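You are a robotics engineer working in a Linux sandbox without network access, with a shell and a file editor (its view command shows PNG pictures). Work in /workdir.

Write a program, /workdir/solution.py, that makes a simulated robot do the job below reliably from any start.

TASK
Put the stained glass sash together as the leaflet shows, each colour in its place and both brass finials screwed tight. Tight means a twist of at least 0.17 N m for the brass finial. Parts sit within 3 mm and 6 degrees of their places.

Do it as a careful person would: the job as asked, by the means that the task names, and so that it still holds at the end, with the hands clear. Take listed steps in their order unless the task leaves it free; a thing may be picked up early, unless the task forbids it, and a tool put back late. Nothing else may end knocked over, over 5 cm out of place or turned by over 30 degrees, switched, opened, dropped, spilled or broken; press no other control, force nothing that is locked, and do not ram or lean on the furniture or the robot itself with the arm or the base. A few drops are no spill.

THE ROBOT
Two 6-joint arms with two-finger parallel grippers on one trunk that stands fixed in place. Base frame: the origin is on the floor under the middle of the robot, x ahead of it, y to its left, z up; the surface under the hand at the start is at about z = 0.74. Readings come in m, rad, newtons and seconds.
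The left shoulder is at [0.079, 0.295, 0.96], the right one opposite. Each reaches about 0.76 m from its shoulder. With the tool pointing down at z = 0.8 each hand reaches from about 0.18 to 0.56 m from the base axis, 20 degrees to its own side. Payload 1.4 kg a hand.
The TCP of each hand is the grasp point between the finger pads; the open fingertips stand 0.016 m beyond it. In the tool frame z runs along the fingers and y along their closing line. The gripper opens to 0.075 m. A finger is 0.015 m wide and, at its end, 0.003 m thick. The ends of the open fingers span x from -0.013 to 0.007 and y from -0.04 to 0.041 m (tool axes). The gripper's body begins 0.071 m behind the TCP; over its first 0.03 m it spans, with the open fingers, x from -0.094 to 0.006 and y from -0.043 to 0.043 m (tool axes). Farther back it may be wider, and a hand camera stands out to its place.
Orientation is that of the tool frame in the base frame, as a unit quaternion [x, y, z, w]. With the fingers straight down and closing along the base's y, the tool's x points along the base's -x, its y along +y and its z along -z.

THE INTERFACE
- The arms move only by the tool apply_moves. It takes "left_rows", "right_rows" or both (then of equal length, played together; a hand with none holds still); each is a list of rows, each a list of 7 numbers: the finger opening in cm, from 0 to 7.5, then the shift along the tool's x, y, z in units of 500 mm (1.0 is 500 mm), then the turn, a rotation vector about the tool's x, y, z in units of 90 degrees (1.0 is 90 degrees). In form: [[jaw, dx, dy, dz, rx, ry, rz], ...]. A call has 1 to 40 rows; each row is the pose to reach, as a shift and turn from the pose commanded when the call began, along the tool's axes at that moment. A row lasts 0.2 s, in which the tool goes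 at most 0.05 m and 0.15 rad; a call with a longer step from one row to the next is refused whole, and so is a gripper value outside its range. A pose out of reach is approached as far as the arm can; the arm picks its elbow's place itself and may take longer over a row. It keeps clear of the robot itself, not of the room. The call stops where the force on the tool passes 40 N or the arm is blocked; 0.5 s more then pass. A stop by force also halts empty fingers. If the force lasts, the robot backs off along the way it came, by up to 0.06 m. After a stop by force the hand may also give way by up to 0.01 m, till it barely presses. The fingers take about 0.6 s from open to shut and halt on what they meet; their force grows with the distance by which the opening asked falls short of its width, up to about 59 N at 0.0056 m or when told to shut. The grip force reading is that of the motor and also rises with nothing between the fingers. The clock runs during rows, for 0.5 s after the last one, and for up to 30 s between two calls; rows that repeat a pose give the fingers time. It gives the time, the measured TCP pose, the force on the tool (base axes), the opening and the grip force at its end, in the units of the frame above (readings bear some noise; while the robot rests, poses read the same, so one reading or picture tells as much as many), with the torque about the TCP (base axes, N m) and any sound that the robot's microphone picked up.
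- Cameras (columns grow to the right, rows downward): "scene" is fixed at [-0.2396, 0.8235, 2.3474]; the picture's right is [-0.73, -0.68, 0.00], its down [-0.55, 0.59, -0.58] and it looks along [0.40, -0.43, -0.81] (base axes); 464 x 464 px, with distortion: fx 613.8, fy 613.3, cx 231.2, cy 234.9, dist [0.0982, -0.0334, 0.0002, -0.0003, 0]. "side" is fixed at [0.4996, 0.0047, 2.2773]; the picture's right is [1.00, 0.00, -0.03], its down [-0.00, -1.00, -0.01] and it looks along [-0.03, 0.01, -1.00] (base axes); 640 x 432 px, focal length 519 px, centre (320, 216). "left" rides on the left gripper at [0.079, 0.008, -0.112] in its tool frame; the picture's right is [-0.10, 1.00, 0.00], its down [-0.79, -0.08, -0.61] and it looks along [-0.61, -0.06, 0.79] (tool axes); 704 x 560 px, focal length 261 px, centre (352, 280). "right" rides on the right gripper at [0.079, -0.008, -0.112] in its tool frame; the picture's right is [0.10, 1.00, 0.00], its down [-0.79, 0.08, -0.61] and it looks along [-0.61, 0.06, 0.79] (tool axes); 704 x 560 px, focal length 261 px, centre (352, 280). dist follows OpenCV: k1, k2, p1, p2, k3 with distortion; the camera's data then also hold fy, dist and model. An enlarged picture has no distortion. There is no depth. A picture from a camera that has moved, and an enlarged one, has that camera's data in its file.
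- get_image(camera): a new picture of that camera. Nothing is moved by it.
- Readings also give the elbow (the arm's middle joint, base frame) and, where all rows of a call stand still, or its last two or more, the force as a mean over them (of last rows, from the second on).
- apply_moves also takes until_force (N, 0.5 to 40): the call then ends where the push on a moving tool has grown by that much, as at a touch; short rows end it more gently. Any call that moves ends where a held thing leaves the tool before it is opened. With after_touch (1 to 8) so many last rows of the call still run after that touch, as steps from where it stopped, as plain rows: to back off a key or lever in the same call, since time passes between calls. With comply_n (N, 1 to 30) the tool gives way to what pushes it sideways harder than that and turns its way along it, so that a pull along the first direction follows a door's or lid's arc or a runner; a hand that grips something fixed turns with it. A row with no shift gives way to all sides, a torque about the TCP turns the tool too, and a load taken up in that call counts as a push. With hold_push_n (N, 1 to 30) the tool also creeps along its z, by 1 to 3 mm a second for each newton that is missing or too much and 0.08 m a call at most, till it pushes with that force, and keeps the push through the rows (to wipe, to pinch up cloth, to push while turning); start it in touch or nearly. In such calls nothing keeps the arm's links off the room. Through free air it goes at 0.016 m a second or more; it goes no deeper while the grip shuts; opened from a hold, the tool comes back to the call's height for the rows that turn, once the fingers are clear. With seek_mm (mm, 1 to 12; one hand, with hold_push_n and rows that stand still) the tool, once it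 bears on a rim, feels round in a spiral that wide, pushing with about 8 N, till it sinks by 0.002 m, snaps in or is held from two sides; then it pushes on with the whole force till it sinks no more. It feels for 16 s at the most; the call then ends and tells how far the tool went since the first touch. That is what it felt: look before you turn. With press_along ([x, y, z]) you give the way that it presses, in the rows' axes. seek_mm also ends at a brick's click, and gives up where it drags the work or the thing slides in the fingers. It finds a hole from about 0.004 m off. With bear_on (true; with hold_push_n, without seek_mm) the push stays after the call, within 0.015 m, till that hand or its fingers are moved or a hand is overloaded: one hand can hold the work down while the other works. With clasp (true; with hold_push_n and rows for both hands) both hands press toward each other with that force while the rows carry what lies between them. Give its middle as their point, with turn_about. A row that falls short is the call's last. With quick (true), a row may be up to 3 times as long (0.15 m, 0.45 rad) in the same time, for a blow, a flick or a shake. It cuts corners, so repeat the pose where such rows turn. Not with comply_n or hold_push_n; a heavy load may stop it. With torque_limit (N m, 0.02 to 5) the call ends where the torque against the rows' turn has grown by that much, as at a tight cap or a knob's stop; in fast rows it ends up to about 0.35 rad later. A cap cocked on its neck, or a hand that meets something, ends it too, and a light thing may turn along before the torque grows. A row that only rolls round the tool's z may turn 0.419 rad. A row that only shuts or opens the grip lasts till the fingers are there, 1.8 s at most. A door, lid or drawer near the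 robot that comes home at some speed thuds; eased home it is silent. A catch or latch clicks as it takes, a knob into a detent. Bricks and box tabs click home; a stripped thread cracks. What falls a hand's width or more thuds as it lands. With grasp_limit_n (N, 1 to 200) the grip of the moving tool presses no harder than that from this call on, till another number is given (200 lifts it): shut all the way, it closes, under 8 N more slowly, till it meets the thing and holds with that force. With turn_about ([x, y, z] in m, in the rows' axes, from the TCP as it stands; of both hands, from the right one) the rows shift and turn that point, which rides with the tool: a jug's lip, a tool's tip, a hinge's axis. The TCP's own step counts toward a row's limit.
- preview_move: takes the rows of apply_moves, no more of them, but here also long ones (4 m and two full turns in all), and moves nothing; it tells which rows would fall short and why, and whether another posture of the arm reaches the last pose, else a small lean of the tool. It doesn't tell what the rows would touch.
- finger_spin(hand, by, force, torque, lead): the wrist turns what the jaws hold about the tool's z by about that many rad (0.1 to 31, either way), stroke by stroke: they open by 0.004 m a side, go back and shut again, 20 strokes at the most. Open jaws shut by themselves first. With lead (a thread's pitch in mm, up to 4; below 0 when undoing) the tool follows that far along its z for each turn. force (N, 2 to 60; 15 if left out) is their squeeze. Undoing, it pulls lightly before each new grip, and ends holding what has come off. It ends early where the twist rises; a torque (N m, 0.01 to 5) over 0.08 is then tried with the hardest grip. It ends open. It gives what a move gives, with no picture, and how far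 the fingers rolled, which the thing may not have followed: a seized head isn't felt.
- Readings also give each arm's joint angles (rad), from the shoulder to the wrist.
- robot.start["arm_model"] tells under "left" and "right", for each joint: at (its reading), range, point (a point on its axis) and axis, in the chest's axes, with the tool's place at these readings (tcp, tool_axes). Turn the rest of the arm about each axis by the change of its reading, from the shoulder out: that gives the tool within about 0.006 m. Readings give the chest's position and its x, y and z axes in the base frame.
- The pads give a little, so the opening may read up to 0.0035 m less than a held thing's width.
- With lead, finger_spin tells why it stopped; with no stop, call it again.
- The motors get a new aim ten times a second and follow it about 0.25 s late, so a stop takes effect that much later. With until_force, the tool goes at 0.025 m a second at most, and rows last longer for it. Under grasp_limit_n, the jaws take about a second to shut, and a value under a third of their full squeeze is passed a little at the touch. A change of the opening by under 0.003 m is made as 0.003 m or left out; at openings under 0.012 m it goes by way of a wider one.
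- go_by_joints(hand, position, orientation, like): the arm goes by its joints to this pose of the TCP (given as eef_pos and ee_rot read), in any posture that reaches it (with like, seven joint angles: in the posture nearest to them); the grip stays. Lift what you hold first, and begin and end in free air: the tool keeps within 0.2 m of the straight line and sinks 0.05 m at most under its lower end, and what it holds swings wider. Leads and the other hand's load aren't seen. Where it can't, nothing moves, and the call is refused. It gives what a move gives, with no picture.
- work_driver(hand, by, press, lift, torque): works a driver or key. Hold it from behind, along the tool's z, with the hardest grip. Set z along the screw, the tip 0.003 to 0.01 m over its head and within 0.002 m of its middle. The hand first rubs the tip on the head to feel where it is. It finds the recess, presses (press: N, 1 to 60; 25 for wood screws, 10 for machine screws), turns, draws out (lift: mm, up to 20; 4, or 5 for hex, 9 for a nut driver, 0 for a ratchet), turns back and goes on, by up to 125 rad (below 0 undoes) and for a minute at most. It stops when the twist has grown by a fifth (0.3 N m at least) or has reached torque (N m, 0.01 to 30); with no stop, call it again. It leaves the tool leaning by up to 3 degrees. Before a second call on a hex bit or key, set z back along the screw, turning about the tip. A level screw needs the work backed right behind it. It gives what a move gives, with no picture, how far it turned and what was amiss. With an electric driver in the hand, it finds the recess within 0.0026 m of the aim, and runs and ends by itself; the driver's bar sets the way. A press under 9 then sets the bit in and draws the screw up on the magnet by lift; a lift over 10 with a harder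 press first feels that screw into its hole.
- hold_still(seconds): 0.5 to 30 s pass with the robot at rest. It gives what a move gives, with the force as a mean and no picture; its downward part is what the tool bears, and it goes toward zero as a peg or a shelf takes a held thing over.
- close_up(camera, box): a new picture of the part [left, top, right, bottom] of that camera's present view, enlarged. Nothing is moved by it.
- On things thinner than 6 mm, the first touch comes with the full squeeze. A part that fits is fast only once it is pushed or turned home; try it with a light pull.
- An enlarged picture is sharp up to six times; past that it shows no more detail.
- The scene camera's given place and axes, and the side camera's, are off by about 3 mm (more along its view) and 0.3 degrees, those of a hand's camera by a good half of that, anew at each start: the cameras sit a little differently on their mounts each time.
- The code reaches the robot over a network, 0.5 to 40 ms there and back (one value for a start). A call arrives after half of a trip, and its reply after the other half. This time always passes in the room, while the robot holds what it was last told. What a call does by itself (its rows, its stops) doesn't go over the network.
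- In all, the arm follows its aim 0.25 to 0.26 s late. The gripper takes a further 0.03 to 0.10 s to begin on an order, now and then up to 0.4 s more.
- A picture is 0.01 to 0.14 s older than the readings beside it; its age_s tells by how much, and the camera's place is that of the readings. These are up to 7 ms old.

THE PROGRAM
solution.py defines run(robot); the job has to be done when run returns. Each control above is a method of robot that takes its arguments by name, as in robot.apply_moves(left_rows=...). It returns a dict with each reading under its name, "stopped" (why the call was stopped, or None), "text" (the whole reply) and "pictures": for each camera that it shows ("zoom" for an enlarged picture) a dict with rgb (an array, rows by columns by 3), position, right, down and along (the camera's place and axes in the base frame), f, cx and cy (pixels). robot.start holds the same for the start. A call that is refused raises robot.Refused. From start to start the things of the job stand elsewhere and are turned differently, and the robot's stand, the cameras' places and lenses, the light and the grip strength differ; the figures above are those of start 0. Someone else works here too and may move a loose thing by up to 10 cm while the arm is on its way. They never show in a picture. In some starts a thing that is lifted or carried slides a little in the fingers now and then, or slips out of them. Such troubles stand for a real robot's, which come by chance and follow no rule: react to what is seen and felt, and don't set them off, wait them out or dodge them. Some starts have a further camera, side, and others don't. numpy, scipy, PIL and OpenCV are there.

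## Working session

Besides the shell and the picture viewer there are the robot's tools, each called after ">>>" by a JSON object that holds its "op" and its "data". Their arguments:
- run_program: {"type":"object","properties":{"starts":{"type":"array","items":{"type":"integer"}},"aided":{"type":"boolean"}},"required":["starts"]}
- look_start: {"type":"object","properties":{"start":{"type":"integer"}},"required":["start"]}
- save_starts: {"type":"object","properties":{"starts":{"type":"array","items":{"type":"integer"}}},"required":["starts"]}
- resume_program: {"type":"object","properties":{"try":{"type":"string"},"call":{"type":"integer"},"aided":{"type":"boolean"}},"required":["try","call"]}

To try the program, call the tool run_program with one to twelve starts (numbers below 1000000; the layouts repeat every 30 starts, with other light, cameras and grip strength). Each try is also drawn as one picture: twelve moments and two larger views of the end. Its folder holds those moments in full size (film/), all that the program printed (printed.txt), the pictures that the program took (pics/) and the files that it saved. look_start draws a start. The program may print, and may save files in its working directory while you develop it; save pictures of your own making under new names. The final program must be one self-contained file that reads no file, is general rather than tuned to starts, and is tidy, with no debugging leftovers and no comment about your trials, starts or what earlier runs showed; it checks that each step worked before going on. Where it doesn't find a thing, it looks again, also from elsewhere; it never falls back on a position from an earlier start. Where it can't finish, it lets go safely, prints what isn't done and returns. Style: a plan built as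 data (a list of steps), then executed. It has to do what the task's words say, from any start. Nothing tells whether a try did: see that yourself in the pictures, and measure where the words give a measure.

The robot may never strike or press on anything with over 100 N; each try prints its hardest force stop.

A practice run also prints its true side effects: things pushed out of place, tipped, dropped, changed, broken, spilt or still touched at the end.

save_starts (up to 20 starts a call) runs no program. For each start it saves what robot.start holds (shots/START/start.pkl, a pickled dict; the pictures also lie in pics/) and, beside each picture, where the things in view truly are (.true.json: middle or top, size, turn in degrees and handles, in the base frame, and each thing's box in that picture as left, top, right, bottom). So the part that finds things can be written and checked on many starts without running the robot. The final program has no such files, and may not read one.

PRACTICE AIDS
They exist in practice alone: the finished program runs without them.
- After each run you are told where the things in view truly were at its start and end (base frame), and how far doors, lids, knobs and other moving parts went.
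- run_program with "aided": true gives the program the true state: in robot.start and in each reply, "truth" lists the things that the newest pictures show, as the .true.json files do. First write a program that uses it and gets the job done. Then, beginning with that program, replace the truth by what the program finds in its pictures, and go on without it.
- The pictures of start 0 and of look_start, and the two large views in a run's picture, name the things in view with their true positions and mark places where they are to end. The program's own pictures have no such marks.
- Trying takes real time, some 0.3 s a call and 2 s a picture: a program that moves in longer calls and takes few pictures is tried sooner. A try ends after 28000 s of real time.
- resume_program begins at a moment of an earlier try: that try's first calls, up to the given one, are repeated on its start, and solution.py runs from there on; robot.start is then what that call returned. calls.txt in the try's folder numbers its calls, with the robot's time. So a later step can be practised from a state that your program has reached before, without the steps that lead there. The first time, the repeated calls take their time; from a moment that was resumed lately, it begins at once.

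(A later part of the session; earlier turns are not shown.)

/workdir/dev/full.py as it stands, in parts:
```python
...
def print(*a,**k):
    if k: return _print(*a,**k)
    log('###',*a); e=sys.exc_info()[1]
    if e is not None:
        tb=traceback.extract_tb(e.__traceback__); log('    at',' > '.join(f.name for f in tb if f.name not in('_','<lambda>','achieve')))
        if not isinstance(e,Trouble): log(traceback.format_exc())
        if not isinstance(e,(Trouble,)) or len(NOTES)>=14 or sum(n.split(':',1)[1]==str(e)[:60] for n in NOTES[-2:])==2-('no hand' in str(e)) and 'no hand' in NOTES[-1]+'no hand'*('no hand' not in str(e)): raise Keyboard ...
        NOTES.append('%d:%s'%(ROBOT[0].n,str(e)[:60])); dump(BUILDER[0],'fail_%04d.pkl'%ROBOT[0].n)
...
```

>>> {"op": "run_program", "data": {"starts": [534,535,536,537,538,539,540,541,542,543,544,545]}}

```text
start 534: the program ran to its end; ended at 1639 s after 957 calls; force stops 0; side effects: none; picture: runs/047_start534/film.png
truly, at the start (base frame, m): sash frame middle [0.512, -0.028, 0.837], turned -74.0 degrees; upright bar middle [0.297, 0.366, 0.828], turned -110.0 degrees; upright bar middle [0.363, 0.342, 0.828], turned -110.0 degrees; blue pane middle [0.4, 0.235, 0.778], turned -91.0 degrees; red pane middle [0.539, -0.374, 0.778], turned -106.0 degrees; blue pane middle [0.423, -0.342, 0.778], turned -106.0 degrees; yellow pane middle [0.481, -0.358, 0.778], turned -106.0 degrees; green pane middle [0.52, 0.233, 0.778], turned -91.0 degrees; yellow pane middle [0.46, 0.234, 0.778], turned -91.0 degrees; cross bar middle [0.262, -0.273, 0.747], turned 82.0 degrees; cross bar middle [0.635, 0.218, 0.747], turned -79.0 degrees; cross bar middle [0.651, -0.364, 0.747], turned -89.0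 degrees; head rail middle [0.317, -0.142, 0.75], turned 88.0 degrees; brass finial middle [0.363, 0.08, 0.752], turned 115.0 degrees; brass finial middle [0.257, -0.351, 0.752], turned -103.0 degrees; mullion block middle [0.33, 0.354, 0.751], turned -110.0 degrees
truly, at the end (base frame, m): sash frame middle [0.389, -0.023, 0.837], turned -90.0 degrees; upright bar middle [0.389, 0.02, 0.831], turned 89.0 degrees; upright bar middle [0.389, -0.067, 0.831], turned 90.0 degrees; blue pane middle [0.389, 0.065, 0.798], turned -91.0 degrees; red pane middle [0.39, -0.023, 0.798], turned -91.0 degrees; blue pane middle [0.389, -0.111, 0.798], turned -90.0 degrees; yellow pane middle [0.388, -0.11, 0.87], turned 90.0 degrees; green pane middle [0.388, -0.024, 0.87], turned 90.0 degrees; yellow pane middle [0.39, 0.064, 0.87], turned -91.0 degrees; cross bar middle [0.389, -0.024, 0.834], turned 90.0 degrees; cross bar middle [0.389, 0.065, 0.834], turned 90.0 degrees; cross bar middle [0.388, -0.111, 0.834], turned 90.0 degrees; head rail middle [0.389, -0.024, 0.913], turned 90.0 degrees; brass finial middle [0.39, 0.113, 0.939], turned -151.0 degrees; brass finial middle [0.388, -0.159, 0.939], turned -109.0 degrees; mullion block middle [0.329, 0.354, 0.751], turned -110.0 degrees
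Couldn't set in the red pane at 0 mm yet: the right hand was stopped: stopped in row 6 (right hand): the held thing left the tool; the commanded pose is now the measured one.
Couldn't set in the yellow pane at 87.4 mm yet: the left hand was stopped: stopped in row 6 (left hand): the held thing left the tool; the commanded pose is now the measured one.
The sash is put together and both finials are tight.

start 535: the program ran to its end; ended at 2357 s after 1301 calls; force stops 0; side effects: none; picture: runs/047_start535/film.png
truly, at the start (base frame, m): sash frame middle [0.593, 0.028, 0.837], turned -67.0 degrees; upright bar middle [0.385, 0.441, 0.828], turned -106.0 degrees; upright bar middle [0.452, 0.422, 0.828], turned -106.0 degrees; blue pane middle [0.412, 0.313, 0.778], turned -93.0 degrees; red pane middle [0.57, -0.294, 0.778], turned -122.0 degrees; blue pane middle [0.468, -0.231, 0.778], turned -122.0 degrees; yellow pane middle [0.519, -0.262, 0.778], turned -122.0 degrees; green pane middle [0.532, 0.307, 0.778], turned -93.0 degrees; yellow pane middle [0.472, 0.31, 0.778], turned -93.0 degrees; cross bar middle [0.435, 0.11, 0.747], turned 0.0 degrees; cross bar middle [0.33, 0.192, 0.747], turned 3.0 degrees; cross bar middle [0.443, -0.093, 0.747], turned 79.0 degrees; head rail middle [0.318, -0.076, 0.75], turned -90.0 degrees; brass finial middle [0.646, 0.403, 0.752], turned 8.0 degrees; brass finial middle [0.384, -0.185, 0.752], turned -169.0 degrees; pane rack middle [0.472, 0.31, 0.75], turned -93.0 degrees
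truly, at the end (base frame, m): sash frame middle [0.327, -0.022, 0.837], turned -82.0 degrees; upright bar middle [0.321, 0.021, 0.831], turned 98.0 degrees; upright bar middle [0.333, -0.066, 0.831], turned 98.0 degrees; blue pane middle [0.314, 0.064, 0.798], turned 98.0 degrees; red pane middle [0.327, -0.022, 0.798], turned 97.0 degrees; blue pane middle [0.339, -0.11, 0.798], turned -82.0 degrees; yellow pane middle [0.339, -0.109, 0.87], turned -82.0 degrees; green pane middle [0.326, -0.022, 0.87], turned 98.0 degrees; yellow pane middle [0.314, 0.064, 0.87], turned 98.0 degrees; cross bar middle [0.326, -0.023, 0.834], turned 98.0 degrees; cross bar middle [0.339, -0.11, 0.834], turned -82.0 degrees; cross bar middle [0.315, 0.064, 0.834], turned 98.0 degrees; head rail middle [0.327, -0.022, 0.913], turned -82.0 degrees; brass finial middle [0.308, 0.112, 0.939], turned -120.0 degrees; brass finial middle [0.346, -0.157, 0.939], turned -131.0 degrees; mullion block middle [0.417, 0.432, 0.751], turned -106.0 degrees
Couldn't bring the frame and the parts in reach yet: the right hand was stopped: stopped in row 6 (right hand): the held thing left the tool; the commanded pose is now the measured one.
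Couldn't set in the red pane at 0 mm yet: the right hand was stopped: stopped in row 6 (right hand): the held thing left the tool; the commanded pose is now the measured one.
Couldn't set in the red pane at 0 mm yet: the red pane isn't where it was.
Couldn't set in the red pane at 0 mm yet: the left hand was stopped: stopped in row 5 (left hand): the held thing left the tool; the commanded pose is now the measured one.
Couldn't set in the red pane at 0 mm yet: the red pane isn't where it was.
Couldn't set in the red pane at 0 mm yet: the red pane isn't where it was.
Couldn't set in the yellow pane at 87.4 mm yet: the yellow pane stands a little elsewhere.
Couldn't set in the yellow pane at 87.4 mm yet: the yellow pane stands a little elsewhere.
Couldn't set in the head rail at 0 mm yet: the left hand was stopped: stopped in row 5 (left hand): the held thing left the tool; the commanded pose is now the measured one.
The sash is put together and both finials are tight.

start 536: the program ran to its end; ended at 1740 s after 1012 calls; force stops 0; side effects: none; picture: runs/047_start536/film.png
truly, at the start (base frame, m): sash frame middle [0.48, -0.165, 0.837], turned 91.0 degrees; upright bar middle [0.432, 0.193, 0.828], turned -124.0 degrees; upright bar middle [0.491, 0.154, 0.828], turned -124.0 degrees; blue pane middle [0.597, 0.155, 0.778], turned -106.0 degrees; red pane middle [0.606, -0.463, 0.778], turned -94.0 degrees; blue pane middle [0.486, -0.455, 0.778], turned -94.0 degrees; yellow pane middle [0.546, -0.459, 0.778], turned -94.0 degrees; green pane middle [0.712, 0.122, 0.778], turned -106.0 degrees; yellow pane middle [0.655, 0.138, 0.778], turned -106.0 degrees; cross bar middle [0.336, 0.264, 0.747], turned 1.0 degrees; cross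 bar middle [0.584, -0.185, 0.747], turned 95.0 degrees; cross bar middle [0.336, -0.517, 0.747], turned -22.0 degrees; head rail middle [0.38, -0.284, 0.75], turned -86.0 degrees; brass finial middle [0.381, -0.01, 0.752], turned -89.0 degrees; brass finial middle [0.306, -0.004, 0.752], turned 152.0 degrees; mullion block middle [0.461, 0.173, 0.751], turned -124.0 degrees
truly, at the end (base frame, m): sash frame middle [0.373, -0.05, 0.837], turned 89.0 degrees; upright bar middle [0.373, -0.006, 0.831], turned -91.0 degrees; upright bar middle [0.372, -0.094, 0.831], turned 89.0 degrees; blue pane middle [0.373, 0.037, 0.798], turned -91.0 degrees; red pane middle [0.372, -0.051, 0.798], turned 89.0 degrees; blue pane middle [0.371, -0.137, 0.798], turned 89.0 degrees; yellow pane middle [0.371, -0.137, 0.87], turned 89.0 degrees; green pane middle [0.373, -0.05, 0.87], turned -91.0 degrees; yellow pane middle [0.374, 0.038, 0.87], turned -91.0 degrees; cross bar middle [0.374, 0.037, 0.834], turned -91.0 degrees; cross bar middle [0.372, -0.05, 0.834], turned 89.0 degrees; cross bar middle [0.371, -0.137, 0.834], turned 89.0 degrees; head rail middle [0.372, -0.05, 0.913], turned -91.0 degrees; brass finial middle [0.37, -0.186, 0.939], turned 180.0 degrees; brass finial middle [0.375, 0.086, 0.939], turned 149.0 degrees
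Couldn't set in the head rail at 0 mm yet: the head rail isn't where it was.
The sash is put together and both finials are tight.

start 537: the program ran to its end; ended at 1490 s after 892 calls; force stops 0; side effects: none; picture: runs/047_start537/film.png
truly, at the start (base frame, m): sash frame middle [0.616, 0.167, 0.837], turned -14.0 degrees; upright bar middle [0.439, 0.519, 0.828], turned -82.0 degrees; upright bar middle [0.508, 0.529, 0.828], turned -82.0 degrees; blue pane middle [0.359, 0.369, 0.778], turned -81.0 degrees; red pane middle [0.557, -0.209, 0.778], turned -92.0 degrees; blue pane middle [0.437, -0.205, 0.778], turned -92.0 degrees; yellow pane middle [0.497, -0.207, 0.778], turned -92.0 degrees; green pane middle [0.477, 0.387, 0.778], turned -81.0 degrees; yellow pane middle [0.418, 0.378, 0.778], turned -81.0 degrees; cross bar middle [0.533, 0.003, 0.747], turned -153.0 degrees; cross bar middle [0.347, 0.253, 0.747], turned 164.0 degrees; cross bar middle [0.43, 0.033, 0.747], turned 169.0 degrees; head rail middle [0.332, 0.039, 0.75], turned -93.0 degrees; brass finial middle [0.565, 0.414, 0.752], turned 85.0 degrees; brass finial middle [0.686, -0.042, 0.752], turned -60.0 degrees; pane rack middle [0.418, 0.378, 0.75], turned -81.0 degrees
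truly, at the end (base frame, m): sash frame middle [0.326, -0.001, 0.837], turned -91.0 degrees; upright bar middle [0.325, -0.045, 0.831], turned 90.0 degrees; upright bar middle [0.327, 0.042, 0.831], turned 88.0 degrees; blue pane middle [0.327, 0.086, 0.798], turned 89.0 degrees; red pane middle [0.325, -0.001, 0.798], turned -91.0 degrees; blue pane middle [0.324, -0.089, 0.798], turned -91.0 degrees; yellow pane middle [0.324, -0.089, 0.87], turned -91.0 degrees; green pane middle [0.325, -0.002, 0.87], turned 89.0 degrees; yellow pane middle [0.327, 0.086, 0.87], turned 89.0 degrees; cross bar middle [0.326, -0.002, 0.834], turned -91.0 degrees; cross bar middle [0.328, 0.086, 0.834], turned 89.0 degrees; cross bar middle [0.325, -0.089, 0.834], turned 90.0 degrees; head rail middle [0.326, -0.001, 0.913], turned -91.0 degrees; brass finial middle [0.324, -0.137, 0.939], turned -135.0 degrees; brass finial middle [0.328, 0.135, 0.939], turned 110.0 degrees; pane rack middle [0.417, 0.378, 0.75], turned -81.0 degrees
The sash is put together and both finials are tight.

start 538: the program ran to its end; ended at 1666 s after 998 calls; force stops 0; side effects: none; picture: runs/047_start538/film.png
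truly, at the start (base frame, m): sash frame middle [0.485, 0.071, 0.837], turned -95.0 degrees; upright bar middle [0.342, 0.418, 0.828], turned -98.0 degrees; upright bar middle [0.411, 0.409, 0.828], turned -98.0 degrees; blue pane middle [0.465, 0.309, 0.778], turned -94.0 degrees; red pane middle [0.538, -0.162, 0.778], turned -69.0 degrees; blue pane middle [0.425, -0.204, 0.778], turned -69.0 degrees; yellow pane middle [0.482, -0.183, 0.778], turned -69.0 degrees; green pane middle [0.584, 0.301, 0.778], turned -94.0 degrees; yellow pane middle [0.524, 0.305, 0.778], turned -94.0 degrees; cross bar middle [0.625, -0.029, 0.747], turned 112.0 degrees; cross bar middle [0.342, -0.022, 0.747], turned 164.0 degrees; cross bar middle [0.324, -0.14, 0.747], turned -154.0 degrees; head rail middle [0.356, 0.198, 0.75], turned -94.0 degrees; brass finial middle [0.7, 0.231, 0.752], turned -179.0 degrees; brass finial middle [0.64, 0.043, 0.752], turned -4.0 degrees; mullion block middle [0.377, 0.414, 0.751], turned -98.0 degrees
truly, at the end (base frame, m): sash frame middle [0.347, 0.098, 0.837], turned -92.0 degrees; upright bar middle [0.348, 0.142, 0.831], turned 88.0 degrees; upright bar middle [0.345, 0.055, 0.831], turned 89.0 degrees; blue pane middle [0.349, 0.186, 0.798], turned 88.0 degrees; red pane middle [0.347, 0.099, 0.798], turned -92.0 degrees; blue pane middle [0.344, 0.01, 0.798], turned -92.0 degrees; yellow pane middle [0.345, 0.01, 0.87], turned -92.0 degrees; green pane middle [0.347, 0.098, 0.87], turned 88.0 degrees; yellow pane middle [0.349, 0.186, 0.87], turned 88.0 degrees; cross bar middle [0.35, 0.186, 0.834], turned 88.0 degrees; cross bar middle [0.347, 0.098, 0.834], turned 88.0 degrees; cross bar middle [0.344, 0.01, 0.834],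 turned -92.0 degrees; head rail middle [0.347, 0.099, 0.913], turned -92.0 degrees; brass finial middle [0.351, 0.234, 0.939], turned 79.0 degrees; brass finial middle [0.343, -0.038, 0.939], turned -154.0 degrees; mullion block middle [0.376, 0.414, 0.751], turned -98.0 degrees
The sash is put together and both finials are tight.

start 539: the program ran to its end; ended at 1572 s after 901 calls; force stops 0; side effects: none; picture: runs/047_start539/film.png
truly, at the start (base frame, m): sash frame middle [0.482, 0.037, 0.837], turned -91.0 degrees; upright bar middle [0.486, 0.397, 0.828], turned -60.0 degrees; upright bar middle [0.547, 0.431, 0.828], turned -60.0 degrees; blue pane middle [0.407, 0.278, 0.778], turned -94.0 degrees; red pane middle [0.569, -0.255, 0.778], turned -88.0 degrees; blue pane middle [0.449, -0.259, 0.778], turned -88.0 degrees; yellow pane middle [0.509, -0.257, 0.778], turned -88.0 degrees; green pane middle [0.526, 0.27, 0.778], turned -94.0 degrees; yellow pane middle [0.466, 0.274, 0.778], turned -94.0 degrees; cross bar middle [0.381, 0.094, 0.747], turned -175.0 degrees; cross bar middle [0.282, 0.125, 0.747], turned 78.0 degrees; cross bar middle [0.603, -0.114, 0.747], turned -132.0 degrees; head rail middle [0.379, -0.179, 0.75], turned 88.0 degrees; brass finial middle [0.334, 0.249, 0.752], turned 100.0 degrees; brass finial middle [0.403, -0.383, 0.752], turned -56.0 degrees; mullion block middle [0.517, 0.414, 0.751], turned -60.0 degrees
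truly, at the end (base frame, m): sash frame middle [0.378, 0.001, 0.837], turned -90.0 degrees; upright bar middle [0.377, -0.043, 0.831], turned -90.0 degrees; upright bar middle [0.378, 0.044, 0.831], turned -91.0 degrees; blue pane middle [0.378, 0.089, 0.798], turned -90.0 degrees; red pane middle [0.377, 0.001, 0.798], turned 90.0 degrees; blue pane middle [0.377, -0.087, 0.798], turned -90.0 degrees; yellow pane middle [0.377, -0.087, 0.87], turned 90.0 degrees; green pane middle [0.377, 0.001, 0.87], turned 89.0 degrees; yellow pane middle [0.378, 0.088, 0.87], turned 89.0 degrees; cross bar middle [0.377, -0.087, 0.834], turned -90.0 degrees; cross bar middle [0.378, 0.089, 0.834], turned 90.0 degrees; cross bar middle [0.378, 0.001, 0.834], turned -91.0 degrees; head rail middle [0.378, 0.001, 0.913], turned 90.0 degrees; brass finial middle [0.379, 0.137, 0.939], turned 176.0 degrees; brass finial middle [0.377, -0.135, 0.939], turned -154.0 degrees; mullion block middle [0.517, 0.414, 0.751], turned -60.0 degrees
The sash is put together and both finials are tight.

start 540: the program ran to its end; ended at 1659 s after 980 calls; force stops 0; side effects: none; picture: runs/047_start540/film.png
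truly, at the start (base frame, m): sash frame middle [0.514, 0.026, 0.837], turned -90.0 degrees; upright bar middle [0.339, 0.453, 0.828], turned -82.0 degrees; upright bar middle [0.408, 0.463, 0.828], turned -82.0 degrees; blue pane middle [0.57, 0.29, 0.778], turned -81.0 degrees; red pane middle [0.584, -0.26, 0.778], turned -108.0 degrees; blue pane middle [0.47, -0.223, 0.778], turned -108.0 degrees; yellow pane middle [0.527, -0.241, 0.778], turned -108.0 degrees; green pane middle [0.689, 0.308, 0.778], turned -81.0 degrees; yellow pane middle [0.629, 0.299, 0.778], turned -81.0 degrees; cross bar middle [0.371, 0.339, 0.747], turned -109.0 degrees; cross bar middle [0.444, 0.11, 0.747], turned -98.0 degrees; cross bar middle [0.625, 0.071, 0.747], turned 34.0 degrees; head rail middle [0.359, -0.072, 0.75], turned 94.0 degrees; brass finial middle [0.377, 0.179, 0.752], turned -73.0 degrees; brass finial middle [0.615, -0.045, 0.752], turned -154.0 degrees; mullion block middle [0.374, 0.458, 0.751], turned -82.0 degrees
truly, at the end (base frame, m): sash frame middle [0.343, -0.049, 0.837], turned -91.0 degrees; upright bar middle [0.343, -0.092, 0.831], turned 89.0 degrees; upright bar middle [0.344, -0.005, 0.831], turned 90.0 degrees; blue pane middle [0.344, 0.039, 0.798], turned -90.0 degrees; red pane middle [0.344, -0.049, 0.798], turned -91.0 degrees; blue pane middle [0.342, -0.137, 0.798], turned -91.0 degrees; yellow pane middle [0.342, -0.136, 0.87], turned -91.0 degrees; green pane middle [0.343, -0.049, 0.87], turned -91.0 degrees; yellow pane middle [0.344, 0.039, 0.87], turned -90.0 degrees; cross bar middle [0.344, 0.039, 0.834], turned 90.0 degrees; cross bar middle [0.344, -0.049, 0.834], turned -91.0 degrees; cross bar middle [0.342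, -0.136, 0.834], turned 89.0 degrees; head rail middle [0.344, -0.048, 0.913], turned 89.0 degrees; brass finial middle [0.345, 0.088, 0.939], turned 141.0 degrees; brass finial middle [0.342, -0.185, 0.939], turned -108.0 degrees; mullion block middle [0.373, 0.458, 0.751], turned -82.0 degrees
Couldn't set in the cross bar at 87.4 mm yet: the cross bar isn't where it was.
The sash is put together and both finials are tight.

start 541: the program ran to its end; ended at 1652 s after 901 calls; force stops 0; side effects: none; picture: runs/047_start541/film.png
truly, at the start (base frame, m): sash frame middle [0.663, 0.039, 0.837], turned -59.0 degrees; upright bar middle [0.326, 0.428, 0.828], turned -103.0 degrees; upright bar middle [0.394, 0.412, 0.828], turned -103.0 degrees; blue pane middle [0.308, 0.287, 0.778], turned -90.0 degrees; red pane middle [0.489, -0.266, 0.778], turned -102.0 degrees; blue pane middle [0.372, -0.24, 0.778], turned -102.0 degrees; yellow pane middle [0.431, -0.253, 0.778], turned -102.0 degrees; green pane middle [0.428, 0.287, 0.778], turned -90.0 degrees; yellow pane middle [0.368, 0.287, 0.778], turned -90.0 degrees; cross bar middle [0.682, 0.268, 0.747], turned 8.0 degrees; cross bar middle [0.458, 0.06, 0.747], turned -138.0 degrees; cross bar middle [0.521, -0.027, 0.747], turned -85.0 degrees; head rail middle [0.304, 0.033, 0.75], turned -70.0 degrees; brass finial middle [0.613, 0.435, 0.752], turned -116.0 degrees; brass finial middle [0.433, -0.111, 0.752], turned 110.0 degrees; pane rack middle [0.368, 0.287, 0.75], turned -90.0 degrees
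truly, at the end (base frame, m): sash frame middle [0.344, 0.027, 0.837], turned -90.0 degrees; upright bar middle [0.343, 0.071, 0.831], turned 90.0 degrees; upright bar middle [0.344, -0.017, 0.831], turned 91.0 degrees; blue pane middle [0.343, 0.114, 0.798], turned -90.0 degrees; red pane middle [0.343, 0.027, 0.798], turned -90.0 degrees; blue pane middle [0.344, -0.061, 0.798], turned -89.0 degrees; yellow pane middle [0.345, -0.061, 0.87], turned -89.0 degrees; green pane middle [0.343, 0.026, 0.87], turned -90.0 degrees; yellow pane middle [0.343, 0.115, 0.87], turned -89.0 degrees; cross bar middle [0.344, 0.026, 0.834], turned -89.0 degrees; cross bar middle [0.343, 0.114, 0.834], turned 90.0 degrees; cross bar middle [0.344, -0.061, 0.834], turned -89.0 degrees; head rail middle [0.344, 0.026, 0.913], turned -90.0 degrees; brass finial middle [0.343, 0.163, 0.939], turned -152.0 degrees; brass finial middle [0.345, -0.109, 0.939], turned -90.0 degrees; mullion block middle [0.358, 0.42, 0.751], turned -103.0 degrees
The sash is put together and both finials are tight.

start 542: the program ran to its end; ended at 1627 s after 925 calls; force stops 0; side effects: none; picture: runs/047_start542/film.png
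truly, at the start (base frame, m): sash frame middle [0.48, 0.05, 0.837], turned -90.0 degrees; upright bar middle [0.376, 0.442, 0.828], turned -82.0 degrees; upright bar middle [0.446, 0.451, 0.828], turned -82.0 degrees; blue pane middle [0.397, 0.333, 0.778], turned -102.0 degrees; red pane middle [0.497, -0.239, 0.778], turned -112.0 degrees; blue pane middle [0.386, -0.194, 0.778], turned -112.0 degrees; yellow pane middle [0.441, -0.217, 0.778], turned -112.0 degrees; green pane middle [0.514, 0.307, 0.778], turned -102.0 degrees; yellow pane middle [0.456, 0.32, 0.778], turned -102.0 degrees; cross bar middle [0.578, 0.001, 0.747], turned -94.0 degrees; cross bar middle [0.556, 0.189, 0.747], turned -66.0 degrees; cross bar middle [0.565, -0.115, 0.747], turned 90.0 degrees; head rail middle [0.298, 0.072, 0.75], turned 101.0 degrees; brass finial middle [0.59, 0.358, 0.752], turned -36.0 degrees; brass finial middle [0.387, -0.037, 0.752], turned -107.0 degrees; mullion block middle [0.411, 0.446, 0.751], turned -82.0 degrees
truly, at the end (base frame, m): sash frame middle [0.336, 0.014, 0.837], turned -110.0 degrees; upright bar middle [0.321, -0.027, 0.831], turned 70.0 degrees; upright bar middle [0.351, 0.055, 0.831], turned 70.0 degrees; blue pane middle [0.365, 0.097, 0.798], turned 70.0 degrees; red pane middle [0.336, 0.013, 0.798], turned -110.0 degrees; blue pane middle [0.306, -0.069, 0.798], turned -109.0 degrees; yellow pane middle [0.306, -0.068, 0.87], turned -110.0 degrees; green pane middle [0.335, 0.013, 0.87], turned 70.0 degrees; yellow pane middle [0.366, 0.096, 0.87], turned 70.0 degrees; cross bar middle [0.306, -0.069, 0.834], turned -109.0 degrees; cross bar middle [0.365, 0.096, 0.834], turned -110.0 degrees; cross bar middle [0.336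, 0.014, 0.834], turned 70.0 degrees; head rail middle [0.336, 0.013, 0.913], turned 70.0 degrees; brass finial middle [0.382, 0.142, 0.939], turned 2.0 degrees; brass finial middle [0.29, -0.114, 0.939], turned -56.0 degrees; mullion block middle [0.41, 0.446, 0.751], turned -82.0 degrees
Couldn't bring the frame and the parts in reach yet: the left hand was stopped: stopped in row 18 (left hand): the held thing left the tool; the commanded pose is now the measured one.
Couldn't set in the head rail at 0 mm yet: the head rail stands a little elsewhere.
Couldn't set in the head rail at 0 mm yet: the head rail stands a little elsewhere.
The sash is put together and both finials are tight.

start 543: the program ran to its end; ended at 1610 s after 926 calls; force stops 0; side effects: none; picture: runs/047_start543/film.png
truly, at the start (base frame, m): sash frame middle [0.593, 0.056, 0.837], turned -24.0 degrees; upright bar middle [0.382, 0.425, 0.828], turned -100.0 degrees; upright bar middle [0.451, 0.413, 0.828], turned -100.0 degrees; blue pane middle [0.324, 0.286, 0.778], turned -88.0 degrees; red pane middle [0.395, -0.246, 0.778], turned -89.0 degrees; blue pane middle [0.275, -0.249, 0.778], turned -89.0 degrees; yellow pane middle [0.335, -0.248, 0.778], turned -89.0 degrees; green pane middle [0.444, 0.29, 0.778], turned -88.0 degrees; yellow pane middle [0.384, 0.288, 0.778], turned -88.0 degrees; cross bar middle [0.221, 0.352, 0.747], turned -152.0 degrees; cross bar middle [0.51, -0.121, 0.747], turned -116.0 degrees; cross bar middle [0.326, -0.388, 0.747], turned -176.0 degrees; head rail middle [0.294, 0.086, 0.75], turned 133.0 degrees; brass finial middle [0.292, 0.384, 0.752], turned 97.0 degrees; brass finial middle [0.483, -0.203, 0.752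], turned -133.0 degrees; pane rack middle [0.384, 0.288, 0.75], turned -88.0 degrees
truly, at the end (base frame, m): sash frame middle [0.373, 0.012, 0.837], turned 88.0 degrees; upright bar middle [0.374, 0.055, 0.831], turned 89.0 degrees; upright bar middle [0.372, -0.032, 0.831], turned 89.0 degrees; blue pane middle [0.376, 0.099, 0.798], turned -92.0 degrees; red pane middle [0.374, 0.012, 0.798], turned -92.0 degrees; blue pane middle [0.371, -0.076, 0.798], turned -92.0 degrees; yellow pane middle [0.371, -0.076, 0.87], turned -91.0 degrees; green pane middle [0.373, 0.012, 0.87], turned -91.0 degrees; yellow pane middle [0.375, 0.099, 0.87], turned -91.0 degrees; cross bar middle [0.376, 0.098, 0.834], turned -91.0 degrees; cross bar middle [0.373, 0.012, 0.834], turned -91.0 degrees; cross bar middle [0.371, -0.076, 0.834], turned -92.0 degrees; head rail middle [0.373, 0.012, 0.913], turned 88.0 degrees; brass finial middle [0.377, 0.148, 0.939], turned 87.0 degrees; brass finial middle [0.369, -0.124, 0.939], turned -85.0 degrees; mullion block middle [0.416, 0.419, 0.751], turned -100.0 degrees
Couldn't bring the frame and the parts in reach yet: the left hand was stopped: stopped in row 5 (left hand): the held thing left the tool; the commanded pose is now the measured one.
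The sash is put together and both finials are tight.

start 544: the program ran to its end; ended at 1774 s after 1023 calls; force stops 0; side effects: none; picture: runs/047_start544/film.png
truly, at the start (base frame, m): sash frame middle [0.511, -0.037, 0.837], turned -83.0 degrees; upright bar middle [0.371, 0.38, 0.828], turned -80.0 degrees; upright bar middle [0.44, 0.392, 0.828], turned -80.0 degrees; blue pane middle [0.492, 0.201, 0.778], turned -86.0 degrees; red pane middle [0.534, -0.303, 0.778], turned -105.0 degrees; blue pane middle [0.418, -0.271, 0.778], turned -105.0 degrees; yellow pane middle [0.476, -0.287, 0.778], turned -105.0 degrees; green pane middle [0.612, 0.21, 0.778], turned -86.0 degrees; yellow pane middle [0.552, 0.205, 0.778], turned -86.0 degrees; cross bar middle [0.364, 0.193, 0.747], turned -69.0 degrees; cross bar middle [0.257, -0.15, 0.747], turned 87.0 degrees; cross bar middle [0.69, 0.09, 0.747], turned 132.0 degrees; head rail middle [0.311, -0.081, 0.75], turned -86.0 degrees; brass finial middle [0.694, 0.276, 0.752], turned -36.0 degrees; brass finial middle [0.412, -0.169, 0.752], turned -134.0 degrees; mullion block middle [0.406, 0.386, 0.751], turned -80.0 degrees
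truly, at the end (base frame, m): sash frame middle [0.375, 0.075, 0.837], turned -90.0 degrees; upright bar middle [0.375, 0.032, 0.831], turned -90.0 degrees; upright bar middle [0.375, 0.119, 0.831], turned 90.0 degrees; blue pane middle [0.375, 0.163, 0.798], turned -90.0 degrees; red pane middle [0.375, 0.076, 0.798], turned 90.0 degrees; blue pane middle [0.375, -0.013, 0.798], turned -91.0 degrees; yellow pane middle [0.374, -0.013, 0.87], turned -90.0 degrees; green pane middle [0.375, 0.075, 0.87], turned -90.0 degrees; yellow pane middle [0.375, 0.163, 0.87], turned -90.0 degrees; cross bar middle [0.376, 0.163, 0.834], turned -90.0 degrees; cross bar middle [0.375, -0.013, 0.834], turned 90.0 degrees; cross bar middle [0.375, 0.075, 0.834], turned 90.0 degrees; head rail middle [0.376, 0.075, 0.913], turned -90.0 degrees; brass finial middle [0.376, 0.211, 0.939], turned 105.0 degrees; brass finial middle [0.375, -0.061, 0.939], turned -63.0 degrees; mullion block middle [0.406, 0.386, 0.751], turned -80.0 degrees
Couldn't set in the red pane at 0 mm yet: the right hand was stopped: stopped in row 6 (right hand): the held thing left the tool; the commanded pose is now the measured one.
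Couldn't set in the red pane at 0 mm yet: the red pane isn't where it was.
The sash is put together and both finials are tight.

start 545: the program ran to its end; ended at 1624 s after 984 calls; force stops 0; side effects: none; picture: runs/047_start545/film.png
truly, at the start (base frame, m): sash frame middle [0.514, 0.012, 0.837], turned -82.0 degrees; upright bar middle [0.415, 0.455, 0.828], turned -87.0 degrees; upright bar middle [0.485, 0.459, 0.828], turned -87.0 degrees; blue pane middle [0.516, 0.297, 0.778], turned -80.0 degrees; red pane middle [0.571, -0.259, 0.778], turned -92.0 degrees; blue pane middle [0.451, -0.255, 0.778], turned -92.0 degrees; yellow pane middle [0.511, -0.257, 0.778], turned -92.0 degrees; green pane middle [0.635, 0.317, 0.778], turned -80.0 degrees; yellow pane middle [0.576, 0.307, 0.778], turned -80.0 degrees; cross bar middle [0.414, 0.032, 0.747], turned 81.0 degrees; cross bar middle [0.656, 0.133, 0.747], turned -7.0 degrees; cross bar middle [0.398, -0.107, 0.747], turned -71.0 degrees; head rail middle [0.319, 0.003, 0.75], turned -100.0 degrees; brass finial middle [0.32, 0.341, 0.752], turned -21.0 degrees; brass finial middle [0.381, -0.227, 0.752], turned -126.0 degrees; mullion block middle [0.45, 0.457, 0.751], turned -87.0 degrees
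truly, at the end (base frame, m): sash frame middle [0.397, 0.014, 0.837], turned -100.0 degrees; upright bar middle [0.389, -0.028, 0.831], turned 80.0 degrees; upright bar middle [0.404, 0.058, 0.831], turned 80.0 degrees; blue pane middle [0.411, 0.101, 0.798], turned -100.0 degrees; red pane middle [0.397, 0.014, 0.798], turned -99.0 degrees; blue pane middle [0.381, -0.071, 0.798], turned -100.0 degrees; yellow pane middle [0.383, -0.071, 0.87], turned -100.0 degrees; green pane middle [0.397, 0.014, 0.87], turned -100.0 degrees; yellow pane middle [0.412, 0.101, 0.87], turned -100.0 degrees; cross bar middle [0.382, -0.072, 0.834], turned 80.0 degrees; cross bar middle [0.412, 0.1, 0.834], turned -100.0 degrees; cross bar middle [0.397, 0.014, 0.834], turned -100.0 degrees; head rail middle [0.397, 0.015, 0.913], turned -100.0 degrees; brass finial middle [0.42, 0.149, 0.939], turned 153.0 degrees; brass finial middle [0.374, -0.12, 0.939], turned -78.0 degrees; mullion block middle [0.45, 0.457, 0.751], turned -87.0 degrees
The sash is put together and both finials are tight.
```

```bash
cd /workdir; md5sum solution.py runs/047_start5{34,45}/solution.py; ls runs/047_start535 runs/047_start535/film | tr '\n' ' '; grep -c 'left the tool' runs/047_start*/printed.txt | tr '\n' ' '; python - <<'E'
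import numpy as np
# true end positions from the run's reply: frame (x,y,yaw), then uprights, lower panes, upper panes, cross bars, head rail, finials (x,y,yaw)
R={534:"389,-23,-90;389,20,89 389,-67,90;389,65,-91 390,-23,-91 389,-111,-90;388,-110,90 388,-24,90 390,64,-91;389,-24,90 389,65,90 388,-111,90;389,-24,90;390,113 388,-159",
535:"327,-22,-82;321,21,98 333,-66,98;314,64,98 327,-22,97 339,-110,-82;339,-109,-82 326,-22,98 314,64,98;326,-23,98 339,-110,-82 315,64,98;327,-22,-82;308,112 346,-157",
536:"373,-50,89;373,-6,-91 372,-94,89;373,37,-91 372,-51,89 371,-137,89;371,-137,89 373,-50,-91 374,38,-91;374,37,-91 372,-50,89 371,-137,89;372,-50,-91;370,-186 375,86",
537:"326,-1,-91;325,-45,90 327,42,88;327,86,89 325,-1,-91 324,-89,-91;324,-89,-91 325,-2,89 327,86,89;326,-2,-91 328,86,89 325,-89,90;326,-1,-91;324,-137 328,135",
538:"347,98,-92;348,142,88 345,55,89;349,186,88 347,99,-92 344,10,-92;345,10,-92 347,98,88 349,186,88;350,186,88 347,98,88 344,10,-92;347,99,-92;351,234 343,-38",
539:"378,1,-90;377,-43,-90 378,44,-91;378,89,-90 377,1,90 377,-87,-90;377,-87,90 377,1,89 378,88,89;377,-87,-90 378,89,90 378,1,-91;378,1,90;379,137 377,-135",
540:"343,-49,-91;343,-92,89 344,-5,90;344,39,-90 344,-49,-91 342,-137,-91;342,-136,-91 343,-49,-91 344,39,-90;344,39,90 344,-49,-91 342,-136,89;344,-48,89;345,88 342,-185",
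541:"344,27,-90;343,71,90 344,-17,91;343,114,-90 343,27,-90 344,-61,-89;345,-61,-89 343,26,-90 343,115,-89;344,26,-89 343,114,90 344,-61,-89;344,26,-90;343,163 345,-109",
542:"336,14,-110;321,-27,70 351,55,70;365,97,70 336,13,-110 306,-69,-109;306,-68,-110 335,13,70 366,96,70;306,-69,-109 365,96,-110 336,14,70;336,13,70;382,142 290,-114",
543:"373,12,88;374,55,89 372,-32,89;376,99,-92 374,12,-92 371,-76,-92;371,-76,-91 373,12,-91 375,99,-91;376,98,-91 373,12,-91 371,-76,-92;373,12,88;377,148 369,-124",
544:"375,75,-90;375,32,-90 375,119,90;375,163,-90 375,76,90 375,-13,-91;374,-13,-90 375,75,-90 375,163,-90;376,163,-90 375,-13,90 375,75,90;376,75,-90;376,211 375,-61",
545:"397,14,-100;389,-28,80 404,58,80;411,101,-100 397,14,-99 381,-71,-100;383,-71,-100 397,14,-100 412,101,-100;382,-72,80 412,100,-100 397,14,-100;397,15,-100;420,149 374,-120"}
S=[(-43.7,43.7),(-87.4,0,87.4),(-87.4,0,87.4),(-87.4,0,87.4),(0,),(-136,136)]
print()
for k,s in R.items():
    g=[[np.array(p.split(','),float) for p in q.split()] for q in s.split(';')]; f=g[0][0]; u=np.array([np.cos(np.radians(f[2])),np.sin(np.radians(f[2]))])
    d=max(min(np.linalg.norm(p[:2]-f[:2]-x*u) for x in xs) for ps,xs in zip(g[1:],S) for p in ps)
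    a=max(abs((p[2]-f[2]+90)%180-90) for ps in g[1:-1] for p in ps); print(k,'worst %.1f mm %.0f deg'%(d,a))
E
```

```text
7ad46ac476916f918f80ed2d7f791c35  solution.py
7ad46ac476916f918f80ed2d7f791c35  runs/047_start534/solution.py
7ad46ac476916f918f80ed2d7f791c35  runs/047_start545/solution.py
runs/047_start535: calls.txt film film.png pics printed.txt solution.py  runs/047_start535/film: 00_0s.png 01_58s.png 02_116s.png 03_200s.png 04_324s.png 05_531s.png 06_864s.png 07_1069s.png 08_1320s.png 09_1624s.png 10_2005s.png 11_2357s.png runs/047_start534/printed.txt:2 runs/047_start535/printed.txt:4 runs/047_start536/printed.txt:0 runs/047_start537/printed.txt:0 runs/047_start538/printed.txt:0 runs/047_start539/printed.txt:0 runs/047_start540/printed.txt:0 runs/047_start541/printed.txt:0 runs/047_start542/printed.txt:1 runs/047_start543/printed.txt:1 runs/047_start544/printed.txt:1 runs/047_start545/printed.txt:0 
534 worst 1.4 mm 1 deg
535 worst 1.5 mm 1 deg
536 worst 1.6 mm 0 deg
537 worst 1.4 mm 1 deg
538 worst 1.2 mm 1 deg
539 worst 1.2 mm 1 deg
540 worst 1.4 mm 1 deg
541 worst 1.4 mm 1 deg
542 worst 1.4 mm 1 deg
543 worst 1.3 mm 1 deg
544 worst 1.2 mm 1 deg
545 worst 1.6 mm 1 deg
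```

View /workdir/runs/047_start535/film.png

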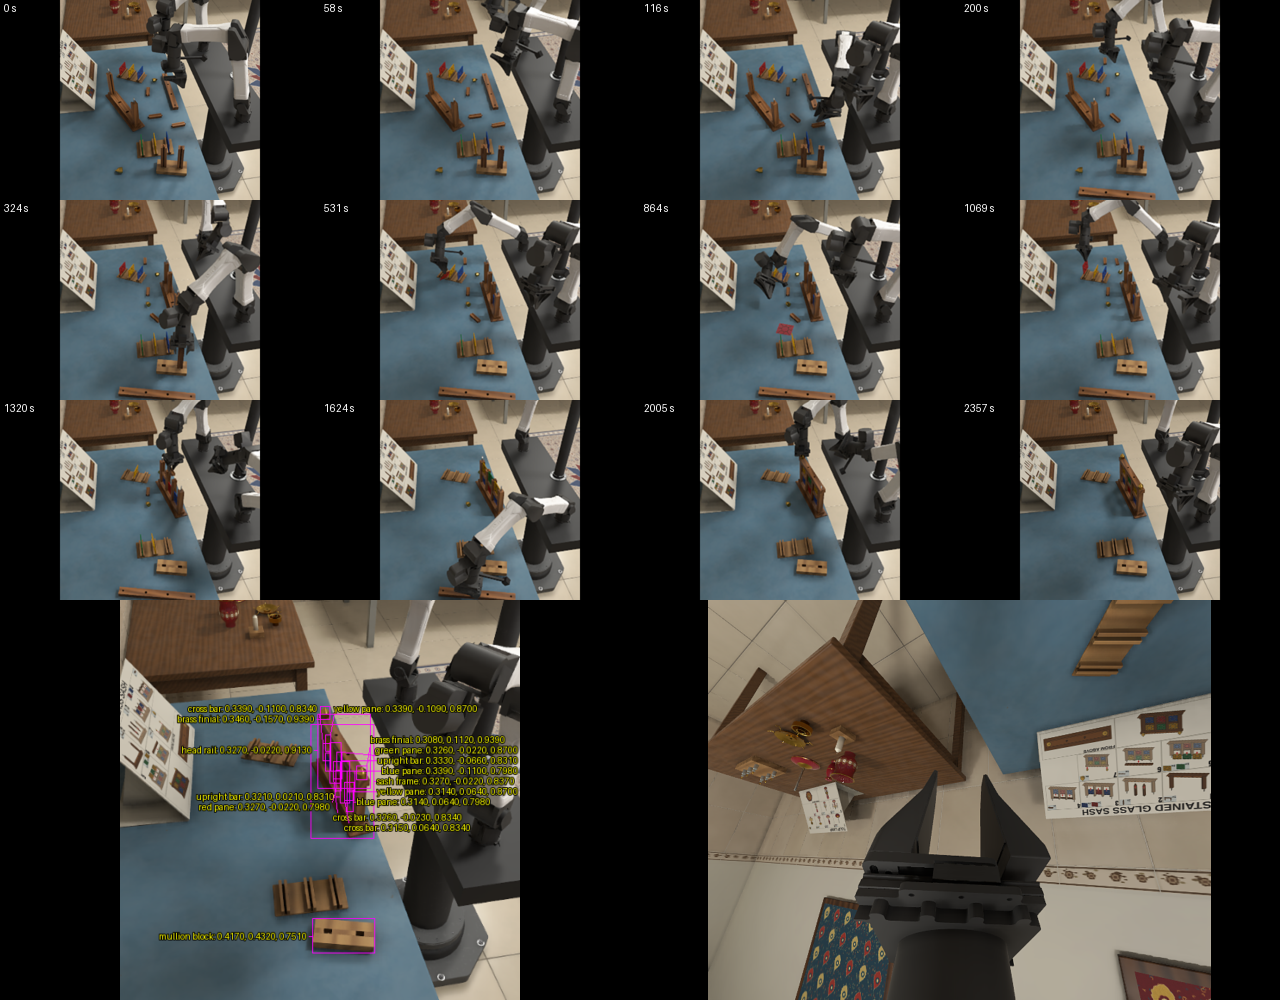

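View /workdir/runs/047_start545/film.png

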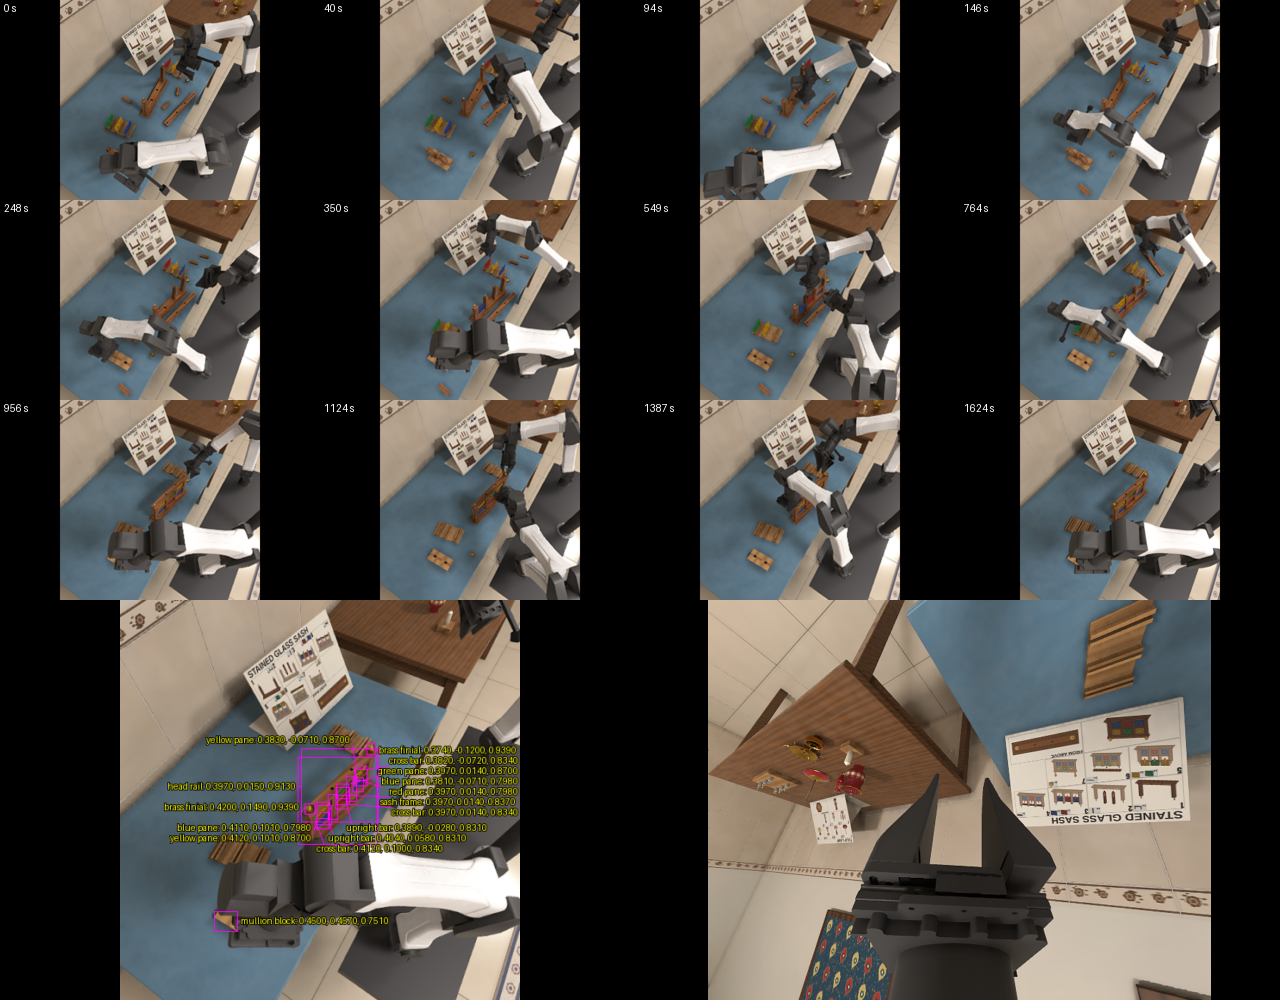

